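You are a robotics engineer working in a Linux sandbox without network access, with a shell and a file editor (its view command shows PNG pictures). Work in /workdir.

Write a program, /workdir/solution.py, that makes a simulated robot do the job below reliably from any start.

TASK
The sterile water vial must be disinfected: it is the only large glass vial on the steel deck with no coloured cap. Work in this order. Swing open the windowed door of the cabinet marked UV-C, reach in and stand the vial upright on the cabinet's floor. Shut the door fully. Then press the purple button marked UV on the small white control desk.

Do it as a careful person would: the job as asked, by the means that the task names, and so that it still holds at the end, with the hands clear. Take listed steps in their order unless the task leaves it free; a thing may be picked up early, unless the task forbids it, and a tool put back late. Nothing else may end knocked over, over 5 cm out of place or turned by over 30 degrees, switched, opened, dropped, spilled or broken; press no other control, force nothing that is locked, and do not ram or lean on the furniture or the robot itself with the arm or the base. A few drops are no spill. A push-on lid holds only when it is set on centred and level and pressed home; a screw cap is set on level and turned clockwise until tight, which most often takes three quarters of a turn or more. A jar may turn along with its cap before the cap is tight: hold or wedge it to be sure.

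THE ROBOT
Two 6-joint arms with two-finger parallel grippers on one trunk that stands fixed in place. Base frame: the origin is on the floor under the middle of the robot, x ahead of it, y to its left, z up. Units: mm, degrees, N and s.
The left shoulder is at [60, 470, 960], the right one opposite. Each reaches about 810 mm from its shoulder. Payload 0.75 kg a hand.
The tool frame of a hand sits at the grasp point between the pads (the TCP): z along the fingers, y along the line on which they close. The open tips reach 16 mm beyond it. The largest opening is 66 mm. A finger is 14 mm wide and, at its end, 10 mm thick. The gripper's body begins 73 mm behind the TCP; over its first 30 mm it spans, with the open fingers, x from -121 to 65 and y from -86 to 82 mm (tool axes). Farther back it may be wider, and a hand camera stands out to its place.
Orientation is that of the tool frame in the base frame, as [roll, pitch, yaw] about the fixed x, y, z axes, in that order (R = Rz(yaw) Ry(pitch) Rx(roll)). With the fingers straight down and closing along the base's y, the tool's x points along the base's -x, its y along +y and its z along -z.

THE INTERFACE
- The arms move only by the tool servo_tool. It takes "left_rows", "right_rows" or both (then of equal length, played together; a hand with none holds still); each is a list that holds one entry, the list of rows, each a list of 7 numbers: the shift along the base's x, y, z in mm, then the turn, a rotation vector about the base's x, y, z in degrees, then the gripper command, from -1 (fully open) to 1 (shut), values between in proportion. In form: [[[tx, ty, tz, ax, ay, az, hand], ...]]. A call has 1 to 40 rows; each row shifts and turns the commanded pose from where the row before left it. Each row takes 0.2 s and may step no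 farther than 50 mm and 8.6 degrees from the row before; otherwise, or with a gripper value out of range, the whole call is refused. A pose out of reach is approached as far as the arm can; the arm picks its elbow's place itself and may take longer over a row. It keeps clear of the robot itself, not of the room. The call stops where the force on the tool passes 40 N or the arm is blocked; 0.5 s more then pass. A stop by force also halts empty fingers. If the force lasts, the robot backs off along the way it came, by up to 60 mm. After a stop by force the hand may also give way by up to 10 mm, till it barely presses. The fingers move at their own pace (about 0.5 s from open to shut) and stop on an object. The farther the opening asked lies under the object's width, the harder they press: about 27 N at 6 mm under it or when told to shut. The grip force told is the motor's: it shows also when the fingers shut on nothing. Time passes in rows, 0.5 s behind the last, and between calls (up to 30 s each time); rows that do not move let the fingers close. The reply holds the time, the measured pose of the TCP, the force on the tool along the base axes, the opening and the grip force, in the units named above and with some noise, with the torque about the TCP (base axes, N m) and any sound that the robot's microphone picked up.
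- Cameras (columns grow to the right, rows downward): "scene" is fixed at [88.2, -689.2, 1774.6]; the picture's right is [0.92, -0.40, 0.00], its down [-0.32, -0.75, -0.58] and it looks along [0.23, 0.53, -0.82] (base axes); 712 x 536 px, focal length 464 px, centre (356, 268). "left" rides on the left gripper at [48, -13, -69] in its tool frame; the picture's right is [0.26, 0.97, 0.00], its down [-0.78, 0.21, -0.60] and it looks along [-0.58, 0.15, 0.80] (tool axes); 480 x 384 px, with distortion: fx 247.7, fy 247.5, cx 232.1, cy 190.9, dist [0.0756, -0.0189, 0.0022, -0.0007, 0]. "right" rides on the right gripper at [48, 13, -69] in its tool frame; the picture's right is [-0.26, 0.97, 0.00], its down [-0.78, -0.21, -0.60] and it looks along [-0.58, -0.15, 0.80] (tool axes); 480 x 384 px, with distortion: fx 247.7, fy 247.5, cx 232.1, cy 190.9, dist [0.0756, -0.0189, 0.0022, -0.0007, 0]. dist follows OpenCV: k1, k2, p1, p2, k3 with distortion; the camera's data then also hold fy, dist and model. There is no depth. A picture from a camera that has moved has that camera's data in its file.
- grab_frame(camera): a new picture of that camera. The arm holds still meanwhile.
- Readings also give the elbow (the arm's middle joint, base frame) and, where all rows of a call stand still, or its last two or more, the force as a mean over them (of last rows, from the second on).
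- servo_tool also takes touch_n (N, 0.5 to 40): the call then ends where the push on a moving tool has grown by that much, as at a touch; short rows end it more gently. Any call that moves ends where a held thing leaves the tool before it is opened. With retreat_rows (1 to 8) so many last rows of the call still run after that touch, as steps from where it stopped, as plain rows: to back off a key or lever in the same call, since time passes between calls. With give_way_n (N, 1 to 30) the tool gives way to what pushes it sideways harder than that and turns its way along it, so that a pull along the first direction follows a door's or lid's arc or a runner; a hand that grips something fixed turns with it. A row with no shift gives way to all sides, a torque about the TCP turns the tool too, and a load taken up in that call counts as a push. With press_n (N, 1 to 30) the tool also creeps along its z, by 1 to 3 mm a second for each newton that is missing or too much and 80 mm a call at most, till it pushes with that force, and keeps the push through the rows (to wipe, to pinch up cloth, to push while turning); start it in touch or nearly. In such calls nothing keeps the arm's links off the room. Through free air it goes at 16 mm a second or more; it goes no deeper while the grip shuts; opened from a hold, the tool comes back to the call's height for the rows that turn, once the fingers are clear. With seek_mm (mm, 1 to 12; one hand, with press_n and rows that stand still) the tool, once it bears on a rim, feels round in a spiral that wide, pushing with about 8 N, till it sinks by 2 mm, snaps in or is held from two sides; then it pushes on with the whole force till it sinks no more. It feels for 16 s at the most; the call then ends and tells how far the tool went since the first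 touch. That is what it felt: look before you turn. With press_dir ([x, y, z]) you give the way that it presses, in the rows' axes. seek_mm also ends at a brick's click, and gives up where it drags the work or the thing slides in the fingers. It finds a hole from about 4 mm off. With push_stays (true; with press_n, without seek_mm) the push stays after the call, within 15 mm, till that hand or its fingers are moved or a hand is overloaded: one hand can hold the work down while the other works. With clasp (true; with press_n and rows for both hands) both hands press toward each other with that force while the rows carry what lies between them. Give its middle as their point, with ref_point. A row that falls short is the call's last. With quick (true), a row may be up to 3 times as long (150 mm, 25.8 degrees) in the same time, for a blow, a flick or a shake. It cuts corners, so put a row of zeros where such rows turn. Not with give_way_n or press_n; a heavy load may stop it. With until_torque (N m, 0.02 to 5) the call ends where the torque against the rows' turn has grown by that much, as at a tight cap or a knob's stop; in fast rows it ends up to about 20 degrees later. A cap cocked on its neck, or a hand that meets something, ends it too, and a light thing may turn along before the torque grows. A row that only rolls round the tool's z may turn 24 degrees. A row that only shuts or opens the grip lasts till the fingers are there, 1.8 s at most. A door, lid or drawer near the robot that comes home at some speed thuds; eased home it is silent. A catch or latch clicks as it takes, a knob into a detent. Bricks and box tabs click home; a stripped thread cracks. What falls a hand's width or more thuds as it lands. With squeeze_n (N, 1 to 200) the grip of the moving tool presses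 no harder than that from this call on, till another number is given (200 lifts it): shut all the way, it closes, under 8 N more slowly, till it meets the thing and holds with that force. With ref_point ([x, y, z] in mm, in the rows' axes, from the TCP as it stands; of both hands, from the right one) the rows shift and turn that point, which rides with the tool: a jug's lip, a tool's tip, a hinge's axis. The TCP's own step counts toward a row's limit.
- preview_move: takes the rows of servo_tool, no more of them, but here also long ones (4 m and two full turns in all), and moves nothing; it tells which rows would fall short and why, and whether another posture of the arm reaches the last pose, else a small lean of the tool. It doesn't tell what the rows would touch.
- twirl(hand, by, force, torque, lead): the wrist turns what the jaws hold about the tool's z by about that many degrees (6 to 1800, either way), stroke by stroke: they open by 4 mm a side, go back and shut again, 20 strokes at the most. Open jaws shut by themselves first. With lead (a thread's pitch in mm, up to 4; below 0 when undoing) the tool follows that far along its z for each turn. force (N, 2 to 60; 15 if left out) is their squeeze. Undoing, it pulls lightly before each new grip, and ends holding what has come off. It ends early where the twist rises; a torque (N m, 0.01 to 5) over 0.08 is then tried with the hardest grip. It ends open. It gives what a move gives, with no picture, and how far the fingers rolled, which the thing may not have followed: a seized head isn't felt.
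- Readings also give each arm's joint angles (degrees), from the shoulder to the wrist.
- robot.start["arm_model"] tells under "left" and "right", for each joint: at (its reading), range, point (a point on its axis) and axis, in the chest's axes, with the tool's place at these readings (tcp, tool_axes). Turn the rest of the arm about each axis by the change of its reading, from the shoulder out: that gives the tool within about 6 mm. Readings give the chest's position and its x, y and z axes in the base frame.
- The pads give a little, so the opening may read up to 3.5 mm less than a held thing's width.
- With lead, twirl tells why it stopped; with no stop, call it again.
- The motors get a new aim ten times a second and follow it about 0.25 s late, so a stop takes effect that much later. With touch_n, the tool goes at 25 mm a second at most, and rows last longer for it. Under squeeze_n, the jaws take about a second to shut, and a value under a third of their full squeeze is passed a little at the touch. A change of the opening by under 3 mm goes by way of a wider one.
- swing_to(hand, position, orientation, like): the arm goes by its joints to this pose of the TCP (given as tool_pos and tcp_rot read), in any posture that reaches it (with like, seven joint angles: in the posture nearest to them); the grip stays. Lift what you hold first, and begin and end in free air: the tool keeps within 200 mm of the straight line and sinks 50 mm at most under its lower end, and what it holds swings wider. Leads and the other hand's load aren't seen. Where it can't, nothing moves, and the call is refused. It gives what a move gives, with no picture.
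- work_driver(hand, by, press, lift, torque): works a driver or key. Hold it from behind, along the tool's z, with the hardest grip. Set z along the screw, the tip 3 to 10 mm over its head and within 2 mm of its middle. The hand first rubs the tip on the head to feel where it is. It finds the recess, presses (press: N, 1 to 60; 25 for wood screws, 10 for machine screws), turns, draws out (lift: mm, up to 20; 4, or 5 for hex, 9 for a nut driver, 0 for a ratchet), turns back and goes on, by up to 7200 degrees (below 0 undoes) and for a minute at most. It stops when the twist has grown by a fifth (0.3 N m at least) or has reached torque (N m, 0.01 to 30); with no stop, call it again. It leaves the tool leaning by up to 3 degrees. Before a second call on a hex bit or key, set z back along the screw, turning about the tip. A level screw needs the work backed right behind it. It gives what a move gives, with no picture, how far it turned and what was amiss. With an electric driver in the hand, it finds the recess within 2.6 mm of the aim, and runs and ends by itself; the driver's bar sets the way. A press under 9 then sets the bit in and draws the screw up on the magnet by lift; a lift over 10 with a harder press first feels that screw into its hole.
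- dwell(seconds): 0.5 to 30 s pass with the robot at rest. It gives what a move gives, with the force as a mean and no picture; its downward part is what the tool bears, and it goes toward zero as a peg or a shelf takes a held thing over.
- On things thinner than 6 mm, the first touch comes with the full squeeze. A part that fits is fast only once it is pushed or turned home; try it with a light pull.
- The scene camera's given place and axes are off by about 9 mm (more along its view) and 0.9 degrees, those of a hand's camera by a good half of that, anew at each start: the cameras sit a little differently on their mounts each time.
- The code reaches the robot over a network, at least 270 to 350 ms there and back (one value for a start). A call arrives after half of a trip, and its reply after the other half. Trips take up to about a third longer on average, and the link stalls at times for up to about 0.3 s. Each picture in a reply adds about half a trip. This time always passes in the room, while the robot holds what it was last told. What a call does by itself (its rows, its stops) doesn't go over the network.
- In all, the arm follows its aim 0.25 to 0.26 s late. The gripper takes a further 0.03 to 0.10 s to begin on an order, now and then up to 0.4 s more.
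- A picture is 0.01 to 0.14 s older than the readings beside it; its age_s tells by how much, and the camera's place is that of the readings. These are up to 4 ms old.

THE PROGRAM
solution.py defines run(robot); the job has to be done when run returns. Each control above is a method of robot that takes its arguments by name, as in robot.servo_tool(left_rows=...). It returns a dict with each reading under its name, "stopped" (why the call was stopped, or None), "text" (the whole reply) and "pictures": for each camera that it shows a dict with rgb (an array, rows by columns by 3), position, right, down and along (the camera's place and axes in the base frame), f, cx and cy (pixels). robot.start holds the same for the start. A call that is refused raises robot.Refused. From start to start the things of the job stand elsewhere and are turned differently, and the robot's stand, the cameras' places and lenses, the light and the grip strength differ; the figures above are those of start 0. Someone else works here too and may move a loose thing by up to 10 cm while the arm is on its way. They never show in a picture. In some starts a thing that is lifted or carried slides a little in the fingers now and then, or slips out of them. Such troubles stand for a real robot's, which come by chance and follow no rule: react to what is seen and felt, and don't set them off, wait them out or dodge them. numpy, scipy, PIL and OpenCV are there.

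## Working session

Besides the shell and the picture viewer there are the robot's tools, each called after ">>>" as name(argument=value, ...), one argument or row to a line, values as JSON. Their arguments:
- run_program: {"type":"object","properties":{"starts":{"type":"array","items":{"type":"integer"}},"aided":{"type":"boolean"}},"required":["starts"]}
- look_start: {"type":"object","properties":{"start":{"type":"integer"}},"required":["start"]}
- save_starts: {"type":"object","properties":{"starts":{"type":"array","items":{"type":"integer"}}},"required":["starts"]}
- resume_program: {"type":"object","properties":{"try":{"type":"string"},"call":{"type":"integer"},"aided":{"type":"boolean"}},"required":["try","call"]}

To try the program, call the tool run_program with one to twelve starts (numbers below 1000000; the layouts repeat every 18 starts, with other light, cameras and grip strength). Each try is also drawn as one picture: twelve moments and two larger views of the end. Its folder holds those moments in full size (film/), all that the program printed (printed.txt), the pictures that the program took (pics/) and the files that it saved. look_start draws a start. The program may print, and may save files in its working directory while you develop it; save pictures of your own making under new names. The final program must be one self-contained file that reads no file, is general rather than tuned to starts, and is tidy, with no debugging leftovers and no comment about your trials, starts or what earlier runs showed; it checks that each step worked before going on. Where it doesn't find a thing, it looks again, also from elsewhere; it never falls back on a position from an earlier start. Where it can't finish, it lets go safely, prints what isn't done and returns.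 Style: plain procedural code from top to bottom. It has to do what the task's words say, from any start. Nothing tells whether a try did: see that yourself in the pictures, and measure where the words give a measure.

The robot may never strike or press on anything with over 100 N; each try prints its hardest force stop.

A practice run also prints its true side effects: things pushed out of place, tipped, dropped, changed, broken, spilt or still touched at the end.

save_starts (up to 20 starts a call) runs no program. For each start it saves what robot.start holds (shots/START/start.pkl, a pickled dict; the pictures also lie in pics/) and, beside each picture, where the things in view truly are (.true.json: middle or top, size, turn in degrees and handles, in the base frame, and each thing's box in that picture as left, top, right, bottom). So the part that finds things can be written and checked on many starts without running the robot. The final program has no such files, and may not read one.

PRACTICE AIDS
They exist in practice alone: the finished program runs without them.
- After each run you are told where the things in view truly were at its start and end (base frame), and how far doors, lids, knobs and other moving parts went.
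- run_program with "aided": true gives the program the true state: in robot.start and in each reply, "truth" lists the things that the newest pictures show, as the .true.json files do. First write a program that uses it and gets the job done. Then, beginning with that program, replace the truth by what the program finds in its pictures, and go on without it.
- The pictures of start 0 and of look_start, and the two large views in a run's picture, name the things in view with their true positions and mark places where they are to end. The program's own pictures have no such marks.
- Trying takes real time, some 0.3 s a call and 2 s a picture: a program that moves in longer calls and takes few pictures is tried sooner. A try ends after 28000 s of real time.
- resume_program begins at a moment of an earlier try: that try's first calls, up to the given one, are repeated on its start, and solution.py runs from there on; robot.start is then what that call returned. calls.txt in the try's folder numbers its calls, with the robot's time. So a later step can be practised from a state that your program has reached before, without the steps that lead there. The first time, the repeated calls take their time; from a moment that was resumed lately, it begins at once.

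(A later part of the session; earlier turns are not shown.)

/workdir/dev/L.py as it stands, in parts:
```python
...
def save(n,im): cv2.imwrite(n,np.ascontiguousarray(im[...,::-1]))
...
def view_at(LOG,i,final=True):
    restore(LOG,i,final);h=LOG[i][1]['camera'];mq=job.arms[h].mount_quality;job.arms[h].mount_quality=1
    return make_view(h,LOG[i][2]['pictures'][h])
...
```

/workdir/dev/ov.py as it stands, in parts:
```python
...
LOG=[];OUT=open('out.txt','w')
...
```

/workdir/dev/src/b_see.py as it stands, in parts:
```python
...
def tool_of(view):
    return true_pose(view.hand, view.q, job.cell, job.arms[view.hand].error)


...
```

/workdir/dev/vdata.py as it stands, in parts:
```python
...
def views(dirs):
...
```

```bash
cd /workdir; cat dev/src/b_see.py
```

```text
# ---------------------------------------------------------------- fitting outlines to pictures
# An outline is a set of points with tangents. Each point names a blend of red, green and blue
# that is higher to its right, as the camera sees it, than to its left.

LIGHT = np.array([1, 1, 1]) / 3
VIOLET = np.array([0, -1, 1.0])
AMBER = np.array([1, 0, -1.0])
GREEN = np.array([-1, 1, 0.0])
BLUE = np.array([-1, 0, 1.0])


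def grid(*axes):
    return np.stack(np.meshgrid(*axes, indexing="ij"), -1).reshape(-1, len(axes)).astype(float)


def unit(v):
    return v / (np.linalg.norm(v, axis=-1, keepdims=True) + 1e-9)


def line(a, b, count, margin=0.05):
    a, b = np.array(a, float), np.array(b, float)
    return a + np.linspace(margin, 1 - margin, count)[:, None] * (b - a), np.tile(unit(b - a), (count, 1))


def ring(centre, radius, count):
    """A level circle, clockwise from above."""
    a = np.linspace(0, 2 * np.pi, count, endpoint=False)
    return centre + radius * np.c_[np.cos(a), -np.sin(a), 0 * a], np.c_[-np.sin(a), -np.cos(a), 0 * a]


def pixels(picture, c):
    """Pixels of points given in the camera's axes."""
    x, y = c[..., 0] / np.maximum(c[..., 2], 1e-3), c[..., 1] / np.maximum(c[..., 2], 1e-3)
    k1, k2, p1, p2, k3 = picture["dist"]
    r2 = np.minimum(x * x + y * y, 2.5)
    g = 1 + r2 * (k1 + r2 * (k2 + r2 * k3))
    x, y = x * g + 2 * p1 * x * y + p2 * (r2 + 2 * x * x), y * g + p1 * (r2 + 2 * y * y) + 2 * p2 * x * y
    return np.stack([picture["f"] * x + picture["cx"], picture["fy"] * y + picture["cy"]], -1)


def project(picture, eye, axes, points, tangents):
    """Pixels and normals of an outline, for one camera pose or many."""
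    c = (points - eye[..., None, :]) @ axes
    uv = pixels(picture, c)
    d = unit(pixels(picture, c + 0.5 * tangents @ axes) - uv)
    return uv, np.stack([-d[..., 1], d[..., 0]], -1)


def in_picture(picture, uv, margin=3):
    height, width = picture["rgb"].shape[:2]
    return np.all((uv > margin) & (uv < np.array([width, height]) - 1 - margin), -1)


def sample(image, uv):
    flat = uv.astype(np.float32).reshape(-1, uv.shape[-2], 2)
    values = cv2.remap(image, flat[..., 0], flat[..., 1], cv2.INTER_LINEAR, borderMode=cv2.BORDER_REPLICATE)
    return values.reshape(*uv.shape[:-1], *image.shape[2:])


def outline_scores(picture, outline, blends, guesses, use, blur):
    """How well the picture's edges bear out the outline, for each of many guesses of its parameters."""
    image = cv2.GaussianBlur(picture["rgb"].astype(np.float32), (0, 0), blur)
    level = image.mean(2, keepdims=True) + 15
    gx, gy = (cv2.Sobel(image, -1, *order, scale=blur / 3) / level for order in ((1, 0), (0, 1)))
    scores = []
    for part in np.array_split(guesses, 1 + len(guesses) // 500):
        uv, normal = (a[:, use] for a in outline(part))
        edge = ((sample(gx, uv) * normal[..., :1] + sample(gy, uv) * normal[..., 1:]) * blends[use]).sum(2)
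        scores.append(np.clip(edge * in_picture(picture, uv, 0), -0.05, 0.25).mean(1))
    return np.concatenate(scores)


def nearest_edges(image, uv, normal, blends, reach):
    """Offset along its normal and strength of the best edge near each outline point."""
    offsets = np.arange(-reach - 1, reach + 1.01, 0.5)
    across = uv[:, None] + offsets[:, None] * normal[:, None]
    along = np.stack([normal[:, 1], -normal[:, 0]], -1)[:, None]
    profile = sum(sample(image, across + k * along) for k in (-1.5, 0, 1.5)) / 3
    value = (profile * blends[:, None]).sum(2)
    rise, offsets = value[:, 4:] - value[:, :-4], offsets[2:-2]
    peak = np.zeros(rise.shape, bool)
    peak[:, 1:-1] = (rise[:, 1:-1] >= rise[:, 2:]) & (rise[:, 1:-1] > rise[:, :-2])
    strength = peak * np.minimum(rise / (profile.mean(2)[:, 2:-2] + 15), 0.5) * np.exp(-0.5 * (offsets / reach) ** 2)
    i, k = np.arange(len(uv)), np.clip(strength.argmax(1), 1, len(offsets) - 2)
    a, b, c = rise[i, k - 1], rise[i, k], rise[i, k + 1]
    return offsets[k] + 0.25 * np.clip((a - c) / np.minimum(a - 2 * b + c, -1e-6), -1, 1), strength[i, k]


def fit_outline(picture, outline, blends, spread, x, reaches, visible):
    """Draw an outline onto the picture's edges. Its parameters x are expected within spread of zero."""
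    image = cv2.GaussianBlur(picture["rgb"].astype(np.float32), (0, 0), 0.8)
    spread = np.array(spread, float)
    for reach in reaches:
        uv, normal = outline(x)
        shown = in_picture(picture, uv) & visible(x)
        offset, strength = nearest_edges(image, uv, normal, blends, reach)
        edges, found = uv + offset[:, None] * normal, shown & (strength > 0.04)
        for scale in (reach / 2, reach / 4, reach / 4):
            nudged = np.vstack([x, x + 0.01 * np.diag(spread)])
            misses = ((outline(nudged)[0] - edges) * normal).sum(2)[:, found]
            miss, slope = misses[0], (misses[1:] - misses[0]) / 0.01
            weight = 1 / (1 + (miss / scale) ** 2) / 1.5**2
            firmness = (slope * weight) @ slope.T + np.eye(len(x))
            x = x - spread * np.linalg.solve(firmness, slope @ (weight * miss) + x / spread)
    uv = outline(x)[0]
    hit = found & (abs(((uv - edges) * normal).sum(1)) < 1)
    return SimpleNamespace(x=x, uv=uv, shown=shown, hit=hit, cov=np.linalg.inv(firmness) * np.outer(spread, spread))


# ---------------------------------------------------------------- the hand cameras

def camera_as_read(picture):
    u, _, v = np.linalg.svd(np.array([picture["right"], picture["down"], picture["along"]], float).T)
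    return np.array(picture["position"], float), u @ v


def finger_outline():
    """The edges of both fingertips, fully open, in the tool's axes."""
    parts = []
    near, far = np.array([10.47, 32.1, 16]), np.array([0.36, 32.1, 16])
    for side in (1, -1):
        for a, b, count, margin in ((near + [6.3, 12.4, -30], near, 14, 0.05), (near, far, 7, 0.2),
                                    (far, far + [-12.5, 2.9, -40], 14, 0.05)):
            points, tangents = line(a * [1, side, 1], b * [1, side, 1], count, margin)
            parts.append((points, side * tangents))
    return (np.vstack(column) for column in zip(*parts))


def measure_mount(hand, picture):
    """Find how the camera sits on the hand from the open fingers, and keep the best such measurement."""
    arm = job.arms[hand]
    points, tangents = finger_outline()
    blends, everything = np.tile(LIGHT, (len(points), 1)), np.ones(len(points), bool)
    eye, axes = arm.told_mount

    def outline(x):
        return project(picture, eye + x[..., 3:], turn(x[..., :3]) @ axes, points, tangents)

    guesses = grid([0], [0], [0], np.arange(-12, 13), np.arange(-12, 13), np.arange(-12, 13, 2))
    guesses[:, 3:] = guesses[:, 3:] @ axes.T
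    guess = guesses[outline_scores(picture, outline, blends, guesses, everything, 2).argmax()]
    fit = fit_outline(picture, outline, blends, [0.35] * 3 + [4] * 3, guess, (6, 4, 3, 2), lambda x: everything)
    if fit.hit.mean() > arm.mount_quality:
        arm.mount, arm.mount_quality = (eye + fit.x[3:], turn(fit.x[:3]) @ axes), fit.hit.mean()


def make_view(hand, picture):
    """A picture with the joint readings and the jaws' opening that belong to it."""
    arm = job.arms[hand]
    eye, axes = camera_as_read(picture)
    R = axes @ arm.told_mount[1].T
    q = inverse(hand, eye - R @ arm.told_mount[0], R, arm.bend)
    if arm.mount_quality < 0.93 and opening(hand) > WIDE - 1:
        measure_mount(hand, picture)
    return SimpleNamespace(hand=hand, picture=picture, q=q, width=opening(hand))


def look(hand):
    return make_view(hand, job.robot.grab_frame(camera=hand)["pictures"][hand])


def tool_of(view):
    return true_pose(view.hand, view.q, job.cell, job.arms[view.hand].error)


def camera_on(hand, p, R):
    eye, axes = job.arms[hand].mount
    return p + R @ eye, R @ axes


def behind_fingers(view, p, R, points):
    """Which points of the cell the fingers hide when the tool has the given pose."""
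    eye = job.arms[view.hand].mount[0]
    ways, steps = (points - p) @ R - eye, np.arange(20, 130, 3.0)
    x, y, z = np.moveaxis(eye + unit(ways)[..., None, :] * steps[:, None], -1, 0)
    back, out = 16 - z, abs(y) - view.width / 2
    bulge = np.clip(back - 35, 0, 15)
    inside = (back > -2.5) & (out > -2.5) & (out < 4.5 + 0.4 * back + bulge)
    inside &= (x > -3.5 - 0.24 * back) & (x < 11.5 + 0.24 * back + bulge / 2)
    return (inside & (steps < np.linalg.norm(ways, axis=-1, keepdims=True))).any(-1)


# ---------------------------------------------------------------- finding the cell

DECK_Z = 780.0
HANDLE = np.array([-32.1, 265.4, 940.0])
UV_BUTTON = np.array([17.0, 421.5, 824.9])
BUTTON_PITCH = np.array([0, 40.8, 0])


def cell_outline(eye, door_angle):
    """Names, points, tangents and colour blends of the sign, the desk with its buttons, and the door."""
    parts = []

    def add(name, blend, points, tangents):
        parts.append(([name] * len(points), points, tangents, np.tile(blend, (len(points), 1))))

    def add_edges(name, blend, corners):
        for a, b in zip(corners, corners[1:]):
            add(name, blend, *line(a, b, int(np.linalg.norm(np.subtract(a, b)) / 15) + 2))

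    def on_front(x, corners):
        return [(x, y, z) for y, z in corners]

    left, right, top, band, bottom = 245.9, 46.9, 1197.1, 1167.1, 1122.2
    if eye[0] < -40:
        add_edges("sign", VIOLET, on_front(15.3, [(left, top), (right, top), (right, band), (left, band), (left, top)]))
        add_edges("sign", LIGHT, on_front(15.3, [(right, band), (right, bottom), (left, bottom), (left, band)]))

    left, right, near, stripe, far, z = 568.9, 355.7, -19, 126, 139.8, 817.9
    add_edges("desk", GREEN, [(far, left, z), (far, right, z)])
    add_edges("desk", GREEN, [(stripe, right, z), (stripe, left, z)])
    add_edges("desk", LIGHT, [(stripe, right, z), (near, right, z)])
    add_edges("desk", LIGHT, [(near, left, z), (stripe, left, z)])
    for k, blend in enumerate((VIOLET, BLUE, GREEN, GREEN)):
        centre = UV_BUTTON + k * BUTTON_PITCH
        points, tangents = ring(centre, 9.8, 10)
        points[:, 2] += np.clip(0.3 * (centre - points) @ unit((eye - centre) * [1, 1, 0]), -1.5, 1.5)
        add("buttons", blend, points, tangents)

    if door_angle is not None:
        swung = euler("z", door_angle)
        left, right, top, bottom = 239.8, 42.4, 1025.3, 837.9
        window = on_front(4.1, [(left, top), (right, top), (right, bottom), (left, bottom), (left, top)])
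        add_edges("door", AMBER, list(window @ swung.T))
        bar, up = swung @ HANDLE * [1, 1, 0], np.array([0, 0, 1.0])
        flank = 5 * unit(np.cross(bar - eye, up))
        add("door", LIGHT, *line(bar + flank + 985 * up, bar + flank + 875 * up, 12))
        add("door", LIGHT, *line(bar - flank + 875 * up, bar - flank + 985 * up, 12))
    return (np.concatenate(column) for column in zip(*parts))


def sight_cell(view, door_angle):
    """Measure the tool's pose in the cell from one picture; None if the cell is not recognised."""
    picture = view.picture
    p, R = tool_of(view)
    eye, axes = camera_on(view.hand, p, R)
    _, points, tangents, blends = cell_outline(eye, door_angle)

    def outline(x):
        return project(picture, *camera_on(view.hand, p + x[..., 3:], turn(x[..., :3]) @ R), points, tangents)

    def visible(x):
        return ~behind_fingers(view, p + x[3:], turn(x[:3]) @ R, points)

    def fit_from(x, reaches):
        return fit_outline(picture, outline, blends, [4] * 3 + [15] * 3, x, reaches, visible)

    def share(fit):
        return fit.hit.sum() / max(fit.shown.sum(), 50)

    nothing = np.zeros(6)
    fits = [fit_from(nothing, reaches) for reaches in ((5, 3, 2), (14, 10, 7, 5, 3, 2))]
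    use = visible(nothing) & in_picture(picture, outline(nothing)[0], -10)
    if max(map(share, fits)) < 0.8 and use.sum() > 20:
        guesses = grid(np.arange(-12, 13), np.arange(-12, 13), np.arange(-6, 7, 3), [0], [0], [0])
        guesses[:, :3] = guesses[:, :3] @ axes.T
        tried = []
        for guess in guesses[np.argsort(-outline_scores(picture, outline, blends, guesses, use, 4))]:
            if all(np.linalg.norm(guess - other) > 2.5 for other in tried):
                tried.append(guess)
                fits.append(fit_from(guess, (28, 20, 14, 10, 7, 5, 3, 2)))
            if len(tried) == 8:
                break
    fit = max(fits, key=lambda f: f.hit.sum())
    if share(fit) < 0.6:
        return None
    doubt = 0.3 * fit.cov + np.diag([0.08] * 3 + [0.5] * 3) ** 2
    eye, axes = camera_on(view.hand, p + fit.x[3:], turn(fit.x[:3]) @ R)
    return SimpleNamespace(view=view, eye=eye, axes=axes, weight=np.linalg.cholesky(np.linalg.inv(doubt)).T)


def calibrate(view, door_angle=0):
    """Add a picture of the cell to the estimate of where it stands and of the arms' errors."""
    sighting = sight_cell(view, door_angle)
    if sighting is None:
        return False
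    job.sightings.append(sighting)
    spread = np.r_[100, 100, 10, 2, 2 * ([2.5, 1, 1, 6, 1.5, 3] + [0.5] * 3 + [2.5] * 3)]
    expected = np.r_[job.cell[:2], np.zeros(26)]

    def misses(x):
        errors = {"left": x[4:16], "right": x[16:]}
        parts = [(x - expected) / spread]
        for s in job.sightings:
            hand = s.view.hand
            p, R = true_pose(hand, s.view.q, x[:4], errors[hand])
            seen = s.axes @ job.arms[hand].mount[1].T
            parts.append(s.weight @ np.r_[turn_vector(seen @ R.T), s.eye - seen @ job.arms[hand].mount[0] - p])
        return np.concatenate(parts)

    x = least_squares(misses, np.r_[job.cell, job.arms["left"].error, job.arms["right"].error], x_scale=spread,
                      loss="soft_l1", f_scale=3, ftol=1e-4).x
    job.cell, job.arms["left"].error, job.arms["right"].error = x[:4], x[4:16], x[16:]
    return True


def colour_spots(view, low, high):
    """Places, at the buttons' height, of the spots with a hue in the given range on a white ground."""
    picture = view.picture
    rgb = cv2.GaussianBlur(picture["rgb"].astype(np.float32), (0, 0), 1)
    ground = cv2.morphologyEx(rgb, cv2.MORPH_CLOSE, np.ones((35, 35), np.uint8))
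    hue, saturation, _ = cv2.split(cv2.cvtColor(rgb / (ground + 1), cv2.COLOR_RGB2HSV))
    mask = (hue > low) & (hue < high) & (saturation > 0.25) & (ground.min(2) > 60)
    _, _, stats, centres = cv2.connectedComponentsWithStats(mask.astype(np.uint8))
    centres = centres[1:][stats[1:, cv2.CC_STAT_AREA] > 15]
    if len(centres) == 0:
        return []
    lens = np.array([[picture["f"], 0, picture["cx"]], [0, picture["fy"], picture["cy"]], [0, 0, 1]])
    flat = cv2.undistortPoints(centres[:, None], lens, np.array(picture["dist"]))[:, 0]
    eye, axes = camera_on(view.hand, *tool_of(view))
    rays = np.c_[flat, np.ones(len(flat))] @ axes.T
    return [eye + ray * (UV_BUTTON[2] - eye[2]) / ray[2] for ray in rays if ray[2] < -0.2]


def spot_uv_button(view):
    """The purple button, known by the blue one and the green one next in its row; None if not seen."""
    purple, blue, green = (colour_spots(view, *hues) for hues in ((240, 310), (190, 235), (95, 170)))
    rows = [(np.linalg.norm(b - u - BUTTON_PITCH) + np.linalg.norm(g - b - BUTTON_PITCH), u)
            for u in purple for b in blue for g in green]
    miss, place = min(rows, key=lambda row: row[0], default=(np.inf, None))
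    return place if miss < 35 else None


def begin(robot):
    job.robot, job.reply = robot, robot.start
    job.cell, job.sightings, job.arms, job.door_open = np.zeros(4), [], {}, False
    for hand in SIDE:
        p, R = read_pose(hand)
        eye, axes = camera_as_read(robot.start["pictures"][hand])
        mount = R.T @ (eye - p), R.T @ axes
        bend = 1 if robot.start[hand + "_joint angles"][5] > 0 else -1
        job.arms[hand] = SimpleNamespace(bend=bend, command=(p, R), lag=(np.zeros(3), np.eye(3)),
                                         drag=np.zeros(6), width=WIDE, error=np.zeros(12),
                                         told_mount=mount, mount=mount, mount_quality=0.6)
```

```bash
cd /workdir; cat dev/src/c_plan.py dev/src/d_job.py; cat dev/u3.py; cat dev/ov.py dev/mk.sh dev/o.sh
```

```text
# ---------------------------------------------------------------- choosing poses for the left hand

FLOOR_Z = 810.0
VIAL_RADIUS = 24.5
GRIP_HEIGHT = 58.0
GRIP_LEAD = 6.0
STAND_OFF = 75.0
UP = np.array([0, 0, 1.0])

# Boxes to keep out of, as x, y and z ranges in the cell.
FURNITURE = np.array([
    [[-900, 900], [-900, 1500], [0, DECK_Z]],   # deck
    [[15, 400], [-85, 340], [0, FLOOR_Z]],      # cabinet: floor, walls, roof and lamps
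    [[15, 400], [275, 340], [0, 1300]],
    [[15, 400], [-85, 15], [0, 1300]],
    [[15, 400], [-85, 340], [1050, 1300]],
    [[36, 220], [217, 233], [1024, 1050]],
    [[36, 220], [57, 73], [1024, 1050]],
    [[-19, 140], [355, 569], [0, 818]],         # desk and its controls
    [[5, 140], [365, 560], [0, 845]],
    [[10, 200], [590, 900], [0, 900]],          # tray of capped vials
], float)
SHUT_DOOR = np.array([[-40, 15], [0, 292], [0, 1068]], float)
OPEN_DOOR = np.array([[-295, 15], [-200, 70], [0, 1068]], float)


def block(x, y, z, counts):
    return grid(*(np.linspace(*span, count) for span, count in zip((x, y, z), counts)))


# Points on the outside of the left hand, in the tool's axes.
HAND_SHAPE = np.vstack([
    block((0, 10), (-35, 35), (16, 16), (2, 2, 1)),          # fingertips
    block((-20, 26), (-56, 56), (-70, -38), (2, 2, 3)),      # finger roots
    block((-18, 18), (-86, 82), (-95, -73), (2, 13, 3)),     # rail
    block((-27, 27), (-80, 80), (-100, -95), (2, 13, 2)),
    block((65, 65), (-28, 2), (-81, -81), (1, 2, 1)),        # camera
    block((-121, -121), (-22, 22), (-122, -122), (1, 3, 1)),  # bracket on top
    block((-105, -105), (-22, 22), (-96, -96), (1, 3, 1)),
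    block((-30, 30), (-35, 35), (-215, -100), (2, 2, 8)),    # wrist
])


def in_cell(p):
    return euler("z", -job.cell[3]) @ (np.array(p, float) - job.cell[:3])


def clearance(p, R):
    """The least gap between the left hand and the furniture, for one tool position or many."""
    table = [[-2000, in_cell((180, 300, 0))[0]], [-2000, 2000], [0, 833]]
    boxes = np.array([*FURNITURE, table, OPEN_DOOR if job.door_open else SHUT_DOOR])
    points = (np.asarray(p, float)[..., None, :] + HAND_SHAPE @ R.T)[..., None, :]
    gaps = np.maximum(np.maximum(boxes[..., 0] - points, points - boxes[..., 1]), 0)
    return np.linalg.norm(gaps, axis=-1).min((-1, -2))


def wrist_offset(p, R):
    """From the left shoulder to the wrist."""
    return p - 200 * R[:, 2] - in_cell(shoulder("left"))


def heading(R):
    """The level direction in which a tool with level jaws points."""
    return unit(np.cross(R[:, 1], [0, 0, 1]))


def holding(foot, R, short=0):
    """The tool's position when it holds the vial that stands at foot, or is still short of it on its way down."""
    return foot + (GRIP_HEIGHT + 0.45 * short) * UP - (GRIP_LEAD + short) * heading(R)


def plan_grasp(foot, pitch):
    """The best orientation for taking the vial from the side at this pitch; None if there is none."""
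    options = []
    for yaw in range(-90, 121, 5):
        R = facing(yaw, pitch)
        way = np.array([holding(foot, R, short) for short in np.linspace(0, STAND_OFF, 4)])
        wrists = wrist_offset(way, R)
        joints = np.array([joints_for("left", p, R) for p in way])
        bend, roll = abs(joints[:, 4]), abs(joints[:, 3])
        if (within_range(joints) and bend.min() > 25 and np.hypot(*wrists.T[:2]).min() > 160
                and joints[:, 2].min() > 50 and (gap := clearance(way, R).min()) > 6):
            options.append((min(gap, 18) - 0.05 * abs(yaw) - 0.1 * max(0, roll.max() - 110, bend.max() - 80), yaw))
    return facing(max(options)[1], pitch) if options else None


def plan_reach(pitch):
    """The deepest pose in the cabinet that the left hand reaches with the vial. In the later ones
    its rail, which would not pass the jamb, stays outside."""
    for x, y, yaw in ((80, 165, -9), (76, 150, -21), (55, 201, -9), (50, 200, -12), (45, 198, -15), (40, 196, -18),
                      (35, 197, -21)):
        p, R = np.array([x, y, FLOOR_Z + GRIP_HEIGHT]), facing(yaw, pitch)
        if joints_for("left", p, R)[2] > 40:
            return p, R
    raise Trouble("the cabinet is out of the left arm's reach")


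# ---------------------------------------------------------------- the steps

def find_cell():
    """Find the desk by its buttons, then take the measure of the cell with the left hand's camera."""
    view = make_view("left", job.robot.start["pictures"]["left"])
    lookouts = [(300, 300, 1120), (300, 100, 1120), (300, 500, 1120), (250, 250, 1180)]
    while (button := spot_uv_button(view)) is None:
        if not lookouts:
            raise Trouble("the control desk was not found")
        go("left", lookouts.pop(0), facing(0, 85))
        view = look("left")
    job.cell[:2] = (button - UV_BUTTON)[:2]
    calibrate(view)
    seen = 0
    for p, yaw, pitch in (((-200, 420, 1090), 0, 80), ((-200, 330, 1040), -20, 50), ((-160, 250, 1000), -15, 45)):
        go("left", p, facing(yaw, pitch))
        seen += calibrate(look("left"))
    if seen < 2:
        raise Trouble("the cabinet was not recognised")


def at_handle(angle, back=4):
    """The right hand's pose at the handle of the door when that stands at the given angle."""
    R = facing(angle + 20, 10)
    return euler("z", angle) @ HANDLE - back * R[:, 2], R


def face_door():
    """Bring the right hand before the door and take the measure of that arm."""
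    make_view("right", job.robot.start["pictures"]["right"])
    go("right", in_cell((310, -400, 1100)), facing(15, 90))
    look("right")
    swing("right", in_cell((330, -200, 1100)), facing(45, 1), -1)
    seen = 0
    for p, yaw, pitch in (((-200, 150, 1050), 25, 35), ((-200, 190, 1020), 20, 40), ((-170, 210, 980), 20, 30)):
        go("right", p, facing(yaw, pitch))
        seen += calibrate(look("right"))
    if seen < 2:
        raise Trouble("the right hand's camera did not find the door")


def take_handle(angle):
    job.arms["right"].width = 44
    go("right", *at_handle(angle, 60), within=4)
    go("right", *at_handle(angle, 25), within=3, step=12)
    go("right", *at_handle(angle), within=2.5, step=8)
    return 5 < set_jaws("right", 0) < 14


def swing_door(start, end, step=14, **options):
    angles = np.linspace(start, end, int(abs(end - start) / 3) + 2)[1:]
    return glide("right", [at_handle(a) for a in angles], step, **options)


def true_foot():
    t=tr('sterile water vial',job.robot.grab_frame(camera='scene')) or tr('sterile water vial',job.robot.grab_frame(camera='left'))
    H=tr('ultraviolet cabinet door',job.robot.start)['pivot'];note('truth',t)
    return np.array([t['centre'][0]-H[0],t['centre'][1]-H[1],780.])
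def main(robot):
    begin(robot);find_cell()
    go('left',(-200,440,1090),facing(0,80))
    face_door()
    ok=take_handle(0);note('handle',ok)
    if not ok: return
    s=swing_door(0,5,step=8,learn=False) or swing_door(5,80,step=20,learn=False);job.door_open=True
    go('left',(-200,440,1090),facing(0,90));look('left')
    go('left',(-150,580,1090),facing(0,90));look('left')
    foot=true_foot()
    go('left',foot+[-10,0,215],facing(0,85));look('left')
    go('left',(-200,440,1090),facing(0,80))
    swing('left',(-150,440,1050),facing(0,10),-1)
    go('left',(-170,400,1010),facing(-10,45));calibrate(look('left'),None)
    pitch=20;R=plan_grasp(foot,20)
    if R is None: pitch=25;R=plan_grasp(foot,25)
    p=holding(foot,R);d=heading(R)
    go('left',(-170,400,1010),facing(-10,15))
    go('left',holding(foot,R,75)+80*UP,R);look('left')
    go('left',holding(foot,R,75),R,within=3,step=12);look('left')
    f2=true_foot()
    if np.linalg.norm(f2-foot)>3:
        note('MOVED',f2-foot);go('left',pose('left')[0]+100*UP,R);foot=f2;R=plan_grasp(foot,20);p=holding(foot,R)
        go('left',holding(foot,R,75)+80*UP,R);go('left',holding(foot,R,75),R,within=3,step=12);look('left')
    go('left',holding(foot,R,35),R,within=2,step=8);look('left')
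    go('left',p,R,within=2.5,step=8);look('left')
    note('grip',set_jaws('left',0));look('left');p,R=pose('left');h=p[2]-780
    go('left',p+15*UP,R,step=6);look('left');true_foot()
    P,Q=plan_reach(pitch);D=heading(Q);P[2]=810+h
    gate=P-D*(P[0]+50)/D[0]
    glide('left',[([min(p[0],-80),p[1],p[2]+15],R),([gate[0]-20,gate[1]+30,p[2]+15],Q),(gate+15*UP,Q)],step=18)
    go('left',gate+15*UP,Q,within=3);look('left');true_foot()
    go('left',P+12*UP-25*D,Q,within=3,step=10)
    go('left',P+9*UP,Q,within=3,step=8);look('left')
    for k in(4,0,-4,-8,-12):
        follow('left',[joints_for('left',P+k*UP,Q)]*3,learn=False)
    follow('left',[joints_for('left',P-3*UP,Q)]*3,learn=False)
    set_jaws('left',62);look('left')
    go('left',P-55*D+4*UP,Q,step=8);look('left');true_foot()
    if P[0]<60:
        job.arms['left'].width=22;L=P*[1,1,0]+839*UP
        while joints_for('left',L,Q)[1]>68: L=L-D
        go('left',L-50*D,Q,within=3,step=8);look('left')
        go('left',L,Q,step=5);look('left')
        go('left',L-50*D,Q,step=8);job.arms['left'].width=66
    go('left',gate+30*UP,Q);set_jaws('left',66);look('left');true_foot()
    go('left',(-150,400,1000),facing(0,20));go('left',(-150,440,1050),facing(0,10))
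    swing('left',(-200,440,1090),facing(0,80),1)
    s=swing_door(80,5,step=20,learn=False) or swing_door(5,0,step=5,learn=False)
    set_jaws('right',44)
    go('right',*at_handle(0,80));job.arms['right'].width=66;go('right',(-170,210,980),facing(20,30));calibrate(look('right'))
    go('right',(-220,100,1030),facing(30,30))
    R=facing(0,65);top=UV_BUTTON*[1,1,0]+827*UP;tip=R@[9,0,16]
    go('left',top-tip+[-70,0,110],R);calibrate(look('left'))
    job.arms['left'].width=0
    go('left',top-tip+35*UP,R,within=3)
    go('left',top-tip+10*UP,R,within=1.5,step=6);look('left')
    for k in(4,0,-3,-6,-9,-12):
        follow('left',[joints_for('left',top-tip+k*UP,R)]*2,learn=False);note((pose('left')[0]+tip-top))
    go('left',top-tip+35*UP,R,step=10);job.arms['left'].width=66
    go('left',top-tip+[-70,0,110],R);look('left')
    go('left',(-200,330,1040),facing(-20,50));look('left');look('right')

# ======== development overlay
import pickle
np.set_printoptions(precision=1,suppress=True,linewidth=170)
LOG=[];OUT=open('out.txt','w')
def note(*a): print(*a,file=OUT,flush=True)
class Spy:
    def __init__(s,robot): s.r=robot;s.start=robot.start;s.Refused=robot.Refused;LOG.append(('start',{},robot.start,None))
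    def __getattr__(s,n):
        def f(**k):
            r=getattr(s.r,n)(**k)
            import copy,sys
            fr=sys._getframe(1);names=[]
            while fr and fr.f_code.co_name not in('run','main','_run'): names.append(fr.f_code.co_name);fr=fr.f_back
            tag='<'.join(names[-1::-1][:3])
            LOG.append((n,k,r,dict(tag=tag,cell=job.cell.copy(),arms=copy.deepcopy(job.arms))))
            h='left' if 'left_rows' in k or k.get('hand')=='left' else 'right'
            if n in('servo_tool','swing_to'):
                old=job.reply;job.reply=r;p,R=pose(h);job.reply=old
                z=R[:,2]
                note(len(LOG)-1,f"{r['clock']:.0f}",tag,h[0],p,np.degrees([np.arctan2(z[1],z[0]),np.arcsin(-z[2]),np.arcsin(R[2,1])]),'F',np.round(r[h+'_force']).astype(int),'w',r[h+'_grip_width'],r[h+'_finger_force'],'q',np.round(np.delete(r[h+'_joint angles'],2)).astype(int),'lag',job.arms[h].lag[0].round().astype(int),(r['stopped'] or '')[:90],*[l for l in r['text'].split('\n') if 'sound' in l or 'hear' in l])
            else: note(len(LOG)-1,n,tag,k)
            return r
        return f
_cal=calibrate
def calibrate(view,*a,**k):
    p0,R0=tool_of(view);ok=_cal(view,*a,**k);p,R=tool_of(view)
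    note('   cal',view.hand,ok,'moved',p-p0,turn_vector(R@R0.T),'cell',job.cell,'err',job.arms[view.hand].error,'mq',round(job.arms[view.hand].mount_quality,2));return ok
def tr(n,r=None): return ([t for t in (r or job.reply).get('truth',[]) if t['name']==n] or [None])[0]
_run=globals().get('run')
def run(robot):
    spy=Spy(robot)
    try: (globals().get('main') or _run)(spy)
    finally: pickle.dump(LOG,open('log.pkl','wb'))
#!/bin/bash
# mk.sh [test.py] : solution + overlay (+ test main)
cd /workdir/dev; cat src/*.py ov.py $1 > ../solution.py; python -m py_compile ../solution.py
#!/bin/bash
# o.sh [dir] [from]
D=${1:-$(ls -d /workdir/runs/* | tail -1)}; cut -c1-260 $D/out.txt | sed 's/<glide<follow//; s/<go<glide//; s/  */ /g; s/\[ /[/g' | grep -v '^[0-9]* grab_frame' | tail -n +${2:-1}
```

```bash
cd /workdir; cat dev/L.py dev/vdata.py dev/mont.py; ls -d */ ; ls runs 2>/dev/null | tail -30
```

```text
import pickle,json,glob,time,sys,os
exec(''.join(open(f).read() for f in sorted(glob.glob('/workdir/dev/src/*.py'))))
np.set_printoptions(precision=1,suppress=True,linewidth=170)
def load(s): return pickle.load(open(f'/workdir/shots/{s}/start.pkl','rb'))
def truth(s): return {t['name']:t for t in json.load(open(f'/workdir/shots/{s}/pics/000_scene.true.json'))['things']}
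def save(n,im): cv2.imwrite(n,np.ascontiguousarray(im[...,::-1]))
def restore(LOG,i,final=True):
    """job state at log entry i (with the last calibration)"""
    s=LOG[i][3];job.cell=(LOG[-1][3] if final else s)['cell'];job.arms=s['arms']
    if final:
        for h in SIDE:
            for k in('error','mount'): setattr(job.arms[h],k,getattr(LOG[-1][3]['arms'][h],k))
    job.reply=[e[2] for e in LOG[:i+1] if 'clock' in e[2] and 'left_tool_pos' in e[2]][-1]
def view_at(LOG,i,final=True):
    restore(LOG,i,final);h=LOG[i][1]['camera'];mq=job.arms[h].mount_quality;job.arms[h].mount_quality=1
    return make_view(h,LOG[i][2]['pictures'][h])
def ortho(v,o,ex,ey,w,h,res=2,gam=.6):
    eye,axes=camera_on(v.hand,*tool_of(v));a,b=np.meshgrid(np.arange(0,w,1/res),np.arange(0,h,1/res))
    X=np.array(o,float)+a[...,None]*ex+b[...,None]*ey;uv=pixels(v.picture,(X-eye)@axes).astype(np.float32)
    return (255*(cv2.remap(v.picture['rgb'],uv[...,0],uv[...,1],cv2.INTER_CUBIC)/255.)**gam).astype(np.uint8)
def overlay(v,P,sc=2,gam=.6,col=(255,255,0),im=None,r=1):
    eye,axes=camera_on(v.hand,*tool_of(v));uv=pixels(v.picture,(np.array(P,float)-eye)@axes)
    if im is None: im=cv2.resize((255*(v.picture['rgb']/255.)**gam).astype(np.uint8),None,fx=sc,fy=sc,interpolation=cv2.INTER_CUBIC)
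    for u in uv:
        if abs(u).max()<1500: cv2.circle(im,tuple(((u*sc+(sc-1)/2)*16).astype(int)),int(16*r),col,-1,cv2.LINE_AA,4)
    return im
from L import *
def views(dirs):
    out=[]
    for d in dirs:
        LOG=pickle.load(open(d+'/log.pkl','rb'));H=np.array([t for t in LOG[0][2]['truth'] if t['name']=='ultraviolet cabinet door'][0]['pivot'])
        for i,e in enumerate(LOG):
            if e[0]=='grab_frame' and e[1]['camera']=='left':
                t=[t for t in e[2].get('truth',[]) if t['name']=='sterile water vial']
                out.append(SimpleNamespace(d=d,LOG=LOG,i=i,t=t[0] if t else None,foot=np.r_[np.subtract(t[0]['centre'][:2],H[:2]),t[0]['foot_top_z'][0]] if t else None))
    return out
import sys
from PIL import Image, ImageDraw
# usage: mont.py out cols scale [flip] files...
out=sys.argv[1];cols=int(sys.argv[2]);sc=float(sys.argv[3]);fs=sys.argv[4:]
ims=[]
for f in fs:
    im=Image.open(f).convert('RGB')
    if 'left' in f or 'right' in f: im=im.rotate(180)
    im=im.resize((int(im.width*sc),int(im.height*sc)),Image.LANCZOS)
    ImageDraw.Draw(im).text((3,3),f.split('runs/')[-1],fill=(255,255,0))
    ims.append(im)
w=max(i.width for i in ims);h=max(i.height for i in ims)
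M=Image.new('RGB',(w*cols,h*((len(ims)+cols-1)//cols)))
for k,i in enumerate(ims): M.paste(i,((k%cols)*w,(k//cols)*h))
M.save(out)
__pycache__/
dev/
pics/
runs/
shots/
start0/
002_start6
003_start6
005_start12
005_start2
005_start4
005_start6
006_start9
007_start6
008_start4
009_start6
010_start13
011_start13
012_start0
012_start1
012_start14
012_start16
```

```bash
cd /workdir/dev; cat > v0.py <<'E'
from vdata import *
V=views(['/workdir/runs/012_start%d'%s for s in (16,14,0,1)])
for v in V:
    if v.d.endswith('16'):
        w=view_at(v.LOG,v.i);p,R=tool_of(w);print(v.i,p,v.foot,w.width)
print(V[5].t)
ims=[]
for d in sorted({v.d for v in V}):
    vs=[v for v in V if v.d==d]
    for v in vs[4:7]:
        ims.append(np.rot90(v.LOG[v.i][2]['pictures']['left']['rgb'],2))
save('/tmp/a.png',np.vstack([np.hstack(ims[k:k+3]) for k in range(0,12,3)]))
E
python v0.py; cat ../shots/0/pics/000_scene.true.json | head -c 3500
```

```text
2 [-193.   412.3 1080.6] [-112.  589.  780.] 66.1
4 [-201.2  330.  1031.1] [-112.  589.  780.] 66.1
6 [-156.8  251.6  994.2] [-112.  589.  780.] 66.1
24 [-196.6  442.6 1086.6] [-112.  589.  780.] 66.1
26 [-150.   580.8 1086.6] [-112.  589.  780.] 66.1
29 [-121.4  591.5  989.9] [-112.  589.  780.] 66.1
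33 [-168.6  400.6 1002.9] [-112.  589.  780.] 66.1
36 [-191.3  589.1  958. ] [-112.  589.  780.] 66.1
38 [-193.   590.5  873.9] [-112.  589.  780.] 66.1
41 [-152.7  587.7  855. ] [-112.  589.  780.] 66.1
44 [-117.3  588.1  839.3] [-112.  589.  780.] 66.1
46 [-116.   587.5  839.9] [-111.  589.  780.] 47.2
48 [-115.8  588.1  855.3] [-111.  589.  796.] 47.2
53 [-49.8 222.1 887.2] [-46. 221. 826.] 47.2
58 [ 45.2 196.9 877.5] [ 50. 196. 818.] 47.2
66 [ 45.9 195.8 869.5] [ 50. 195. 810.] 62.4
68 [ -7.2 211.3 872.7] [ 50. 195. 810.] 62.4
72 [ -5.4 209.8 841.3] [ 50. 195. 810.] 22.3
74 [ 43.7 197.8 839.5] [ 82. 189. 810.] 22.3
78 [-50.3 219.9 905. ] [ 82. 189. 810.] 66.0
91 [-51.9 424.  962. ] None 66.0
94 [ 17.3 421.6 855.8] None 0.0
103 [-50.2 419.2 960.9] None 65.8
105 [-198.3  328.4 1046.2] None 65.8
{'name': 'sterile water vial', 'centre': [382.0, 304.0, 833.0], 'size': [49.0, 49.0, 107.0], 'yaw': -136.0, 'tilt': 0, 'foot_top_z': [780.0, 887.0]}
{"time_s": 0.0, "things": [{"name": "ultraviolet cabinet door", "centre": [500.0, -35.0, 930.0], "handles": [[462.0, 80.0, 930.0]], "moves": "turns", "axis": [0.0, 0.0, 1.0], "pivot": [494.0, -185.0, 0.0], "now": 0.0, "shut_open": [0.0, 120.0], "box": [363, 131, 442, 288]}, {"name": "sterile water vial", "centre": [446.0, 392.0, 833.0], "size": [49.0, 49.0, 107.0], "yaw": -94.0, "tilt": 0, "foot_top_z": [780.0, 887.0], "box": [309, 125, 326, 160]}, {"name": "ultraviolet start button", "centre": [511.0, 236.0, 822.0], "handles": [[511.0, 236.0, 827.0]], "moves": "slides", "axis": [0.0, 0.0, -1.0], "now": -0.0, "shut_open": [0.0, 4.0], "box": [354, 168, 361, 174]}, {"name": "carousel index button", "centre": [511.0, 277.0, 822.0], "handles": [[511.0, 277.0, 827.0]], "moves": "slides", "axis": [0.0, 0.0, -1.0], "now": -0.0, "shut_open":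 [0.0, 4.0], "box": [348, 159, 355, 165]}, {"name": "label print button", "centre": [511.0, 196.0, 822.0], "handles": [[511.0, 196.0, 827.0]], "moves": "slides", "axis": [0.0, 0.0, -1.0], "now": -0.0, "shut_open": [0.0, 4.0]}, {"name": "right mixer button", "centre": [511.0, 318.0, 822.0], "handles": [[511.0, 318.0, 827.0]], "moves": "slides", "axis": [0.0, 0.0, -1.0], "now": -0.0, "shut_open": [0.0, 4.0], "box": [343, 151, 350, 157]}, {"name": "left mixer button", "centre": [511.0, 359.0, 822.0], "handles": [[511.0, 359.0, 827.0]], "moves": "slides", "axis": [0.0, 0.0, -1.0], "now": -0.0, "shut_open": [0.0, 4.0], "box": [338, 143, 344, 148]}, {"name": "mix time dial", "centre": [573.0, 260.0, 828.0], "handles": [[573.0, 260.0, 831.0]], "moves": "turns", "axis": [0.0, 0.0, -1.0], "pivot": [573.0, 260.0, 818.0], "now": -60.0, "shut_open": [-60.0, 60.0], "box": [367, 154, 372, 164]}, {"name": "cell power switch", "centre": [583.0, 350.0, 838.0], "handles": [[585.0, 350.0, 844.0]], "moves": "turns", "axis": [0.0, 1.0, 0.0], "pivot": [576.0, 350.0, 821.0], "now": 22.0, "shut_open": [-22.0, 22.0]}, {"name": "flip cap", "centre": [553.0, 482.0, 893.0], "size": [24.0, 24.0, 4.0], "yaw": -96.0, "tilt": 0, "foot_top_z": [891.0, 895.0], "box": [334, 97, 341, 103]}, {"name": "spray bottle trigger", "centre": [695.0, 260.0, 960.0], "handles": [[694.0, 267.0, 955.0]], "moves": "turns", "axis": [-0.98, -0.17, 0.0], "pivot": [695.0, 256.0, 983.0], "now": -0.0, "shut_open": [0.0, 20.0]}, {"name": "large meropenem vial", "centre": [553.0, 482.0, 837.0], "size": [49.0, 49.0, 107.0], "yaw": -96.0, "tilt": 0, "foot_top_z": [784.0, 891.0], "box": [330, 102, 346, 133]}, {"name": "spray bottle", "centre": [700.0, 230.0, 892.0], "size": [99.0, 52.0, 225.0], "yaw": -80.0, "tilt": 0, "foot_top_z":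 [780.0, 1005.0]}]}
```

View /tmp/a.png

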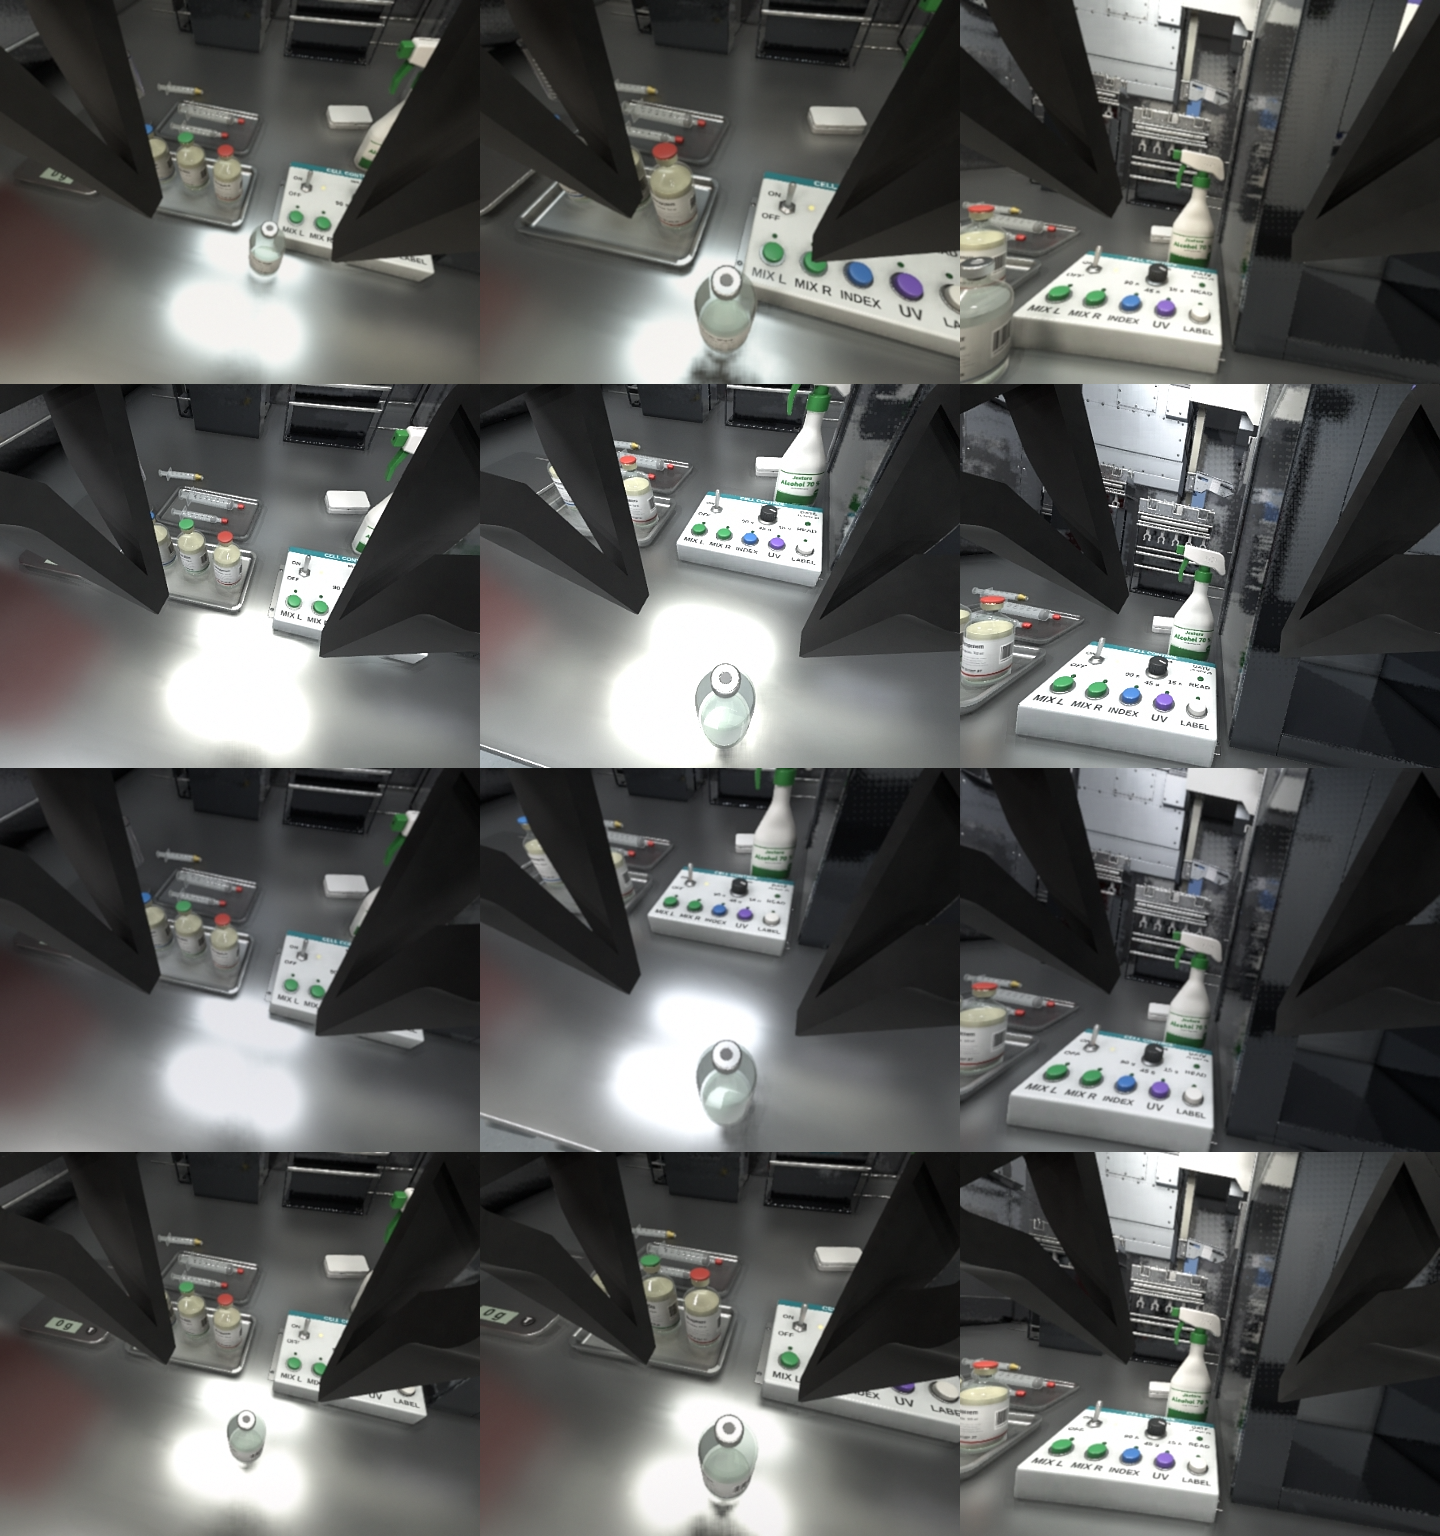

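```bash
cd /workdir/dev; cat > v0.py <<'E'
from vdata import *
V=views(['/workdir/runs/012_start%d'%s for s in (16,14,0,1)])
ims=[]
for d in ['/workdir/runs/012_start14','/workdir/runs/012_start0']:
    vs=[v for v in V if v.d==d]
    for k in (7,8,9,10,12,13,14,16):
        v=vs[k]
        ims.append(np.rot90(v.LOG[v.i][2]['pictures']['left']['rgb'],2))
save('/tmp/a.png',np.vstack([np.hstack(ims[k:k+4]) for k in range(0,16,4)]))
E
python v0.py
```

```text
(no output)
```

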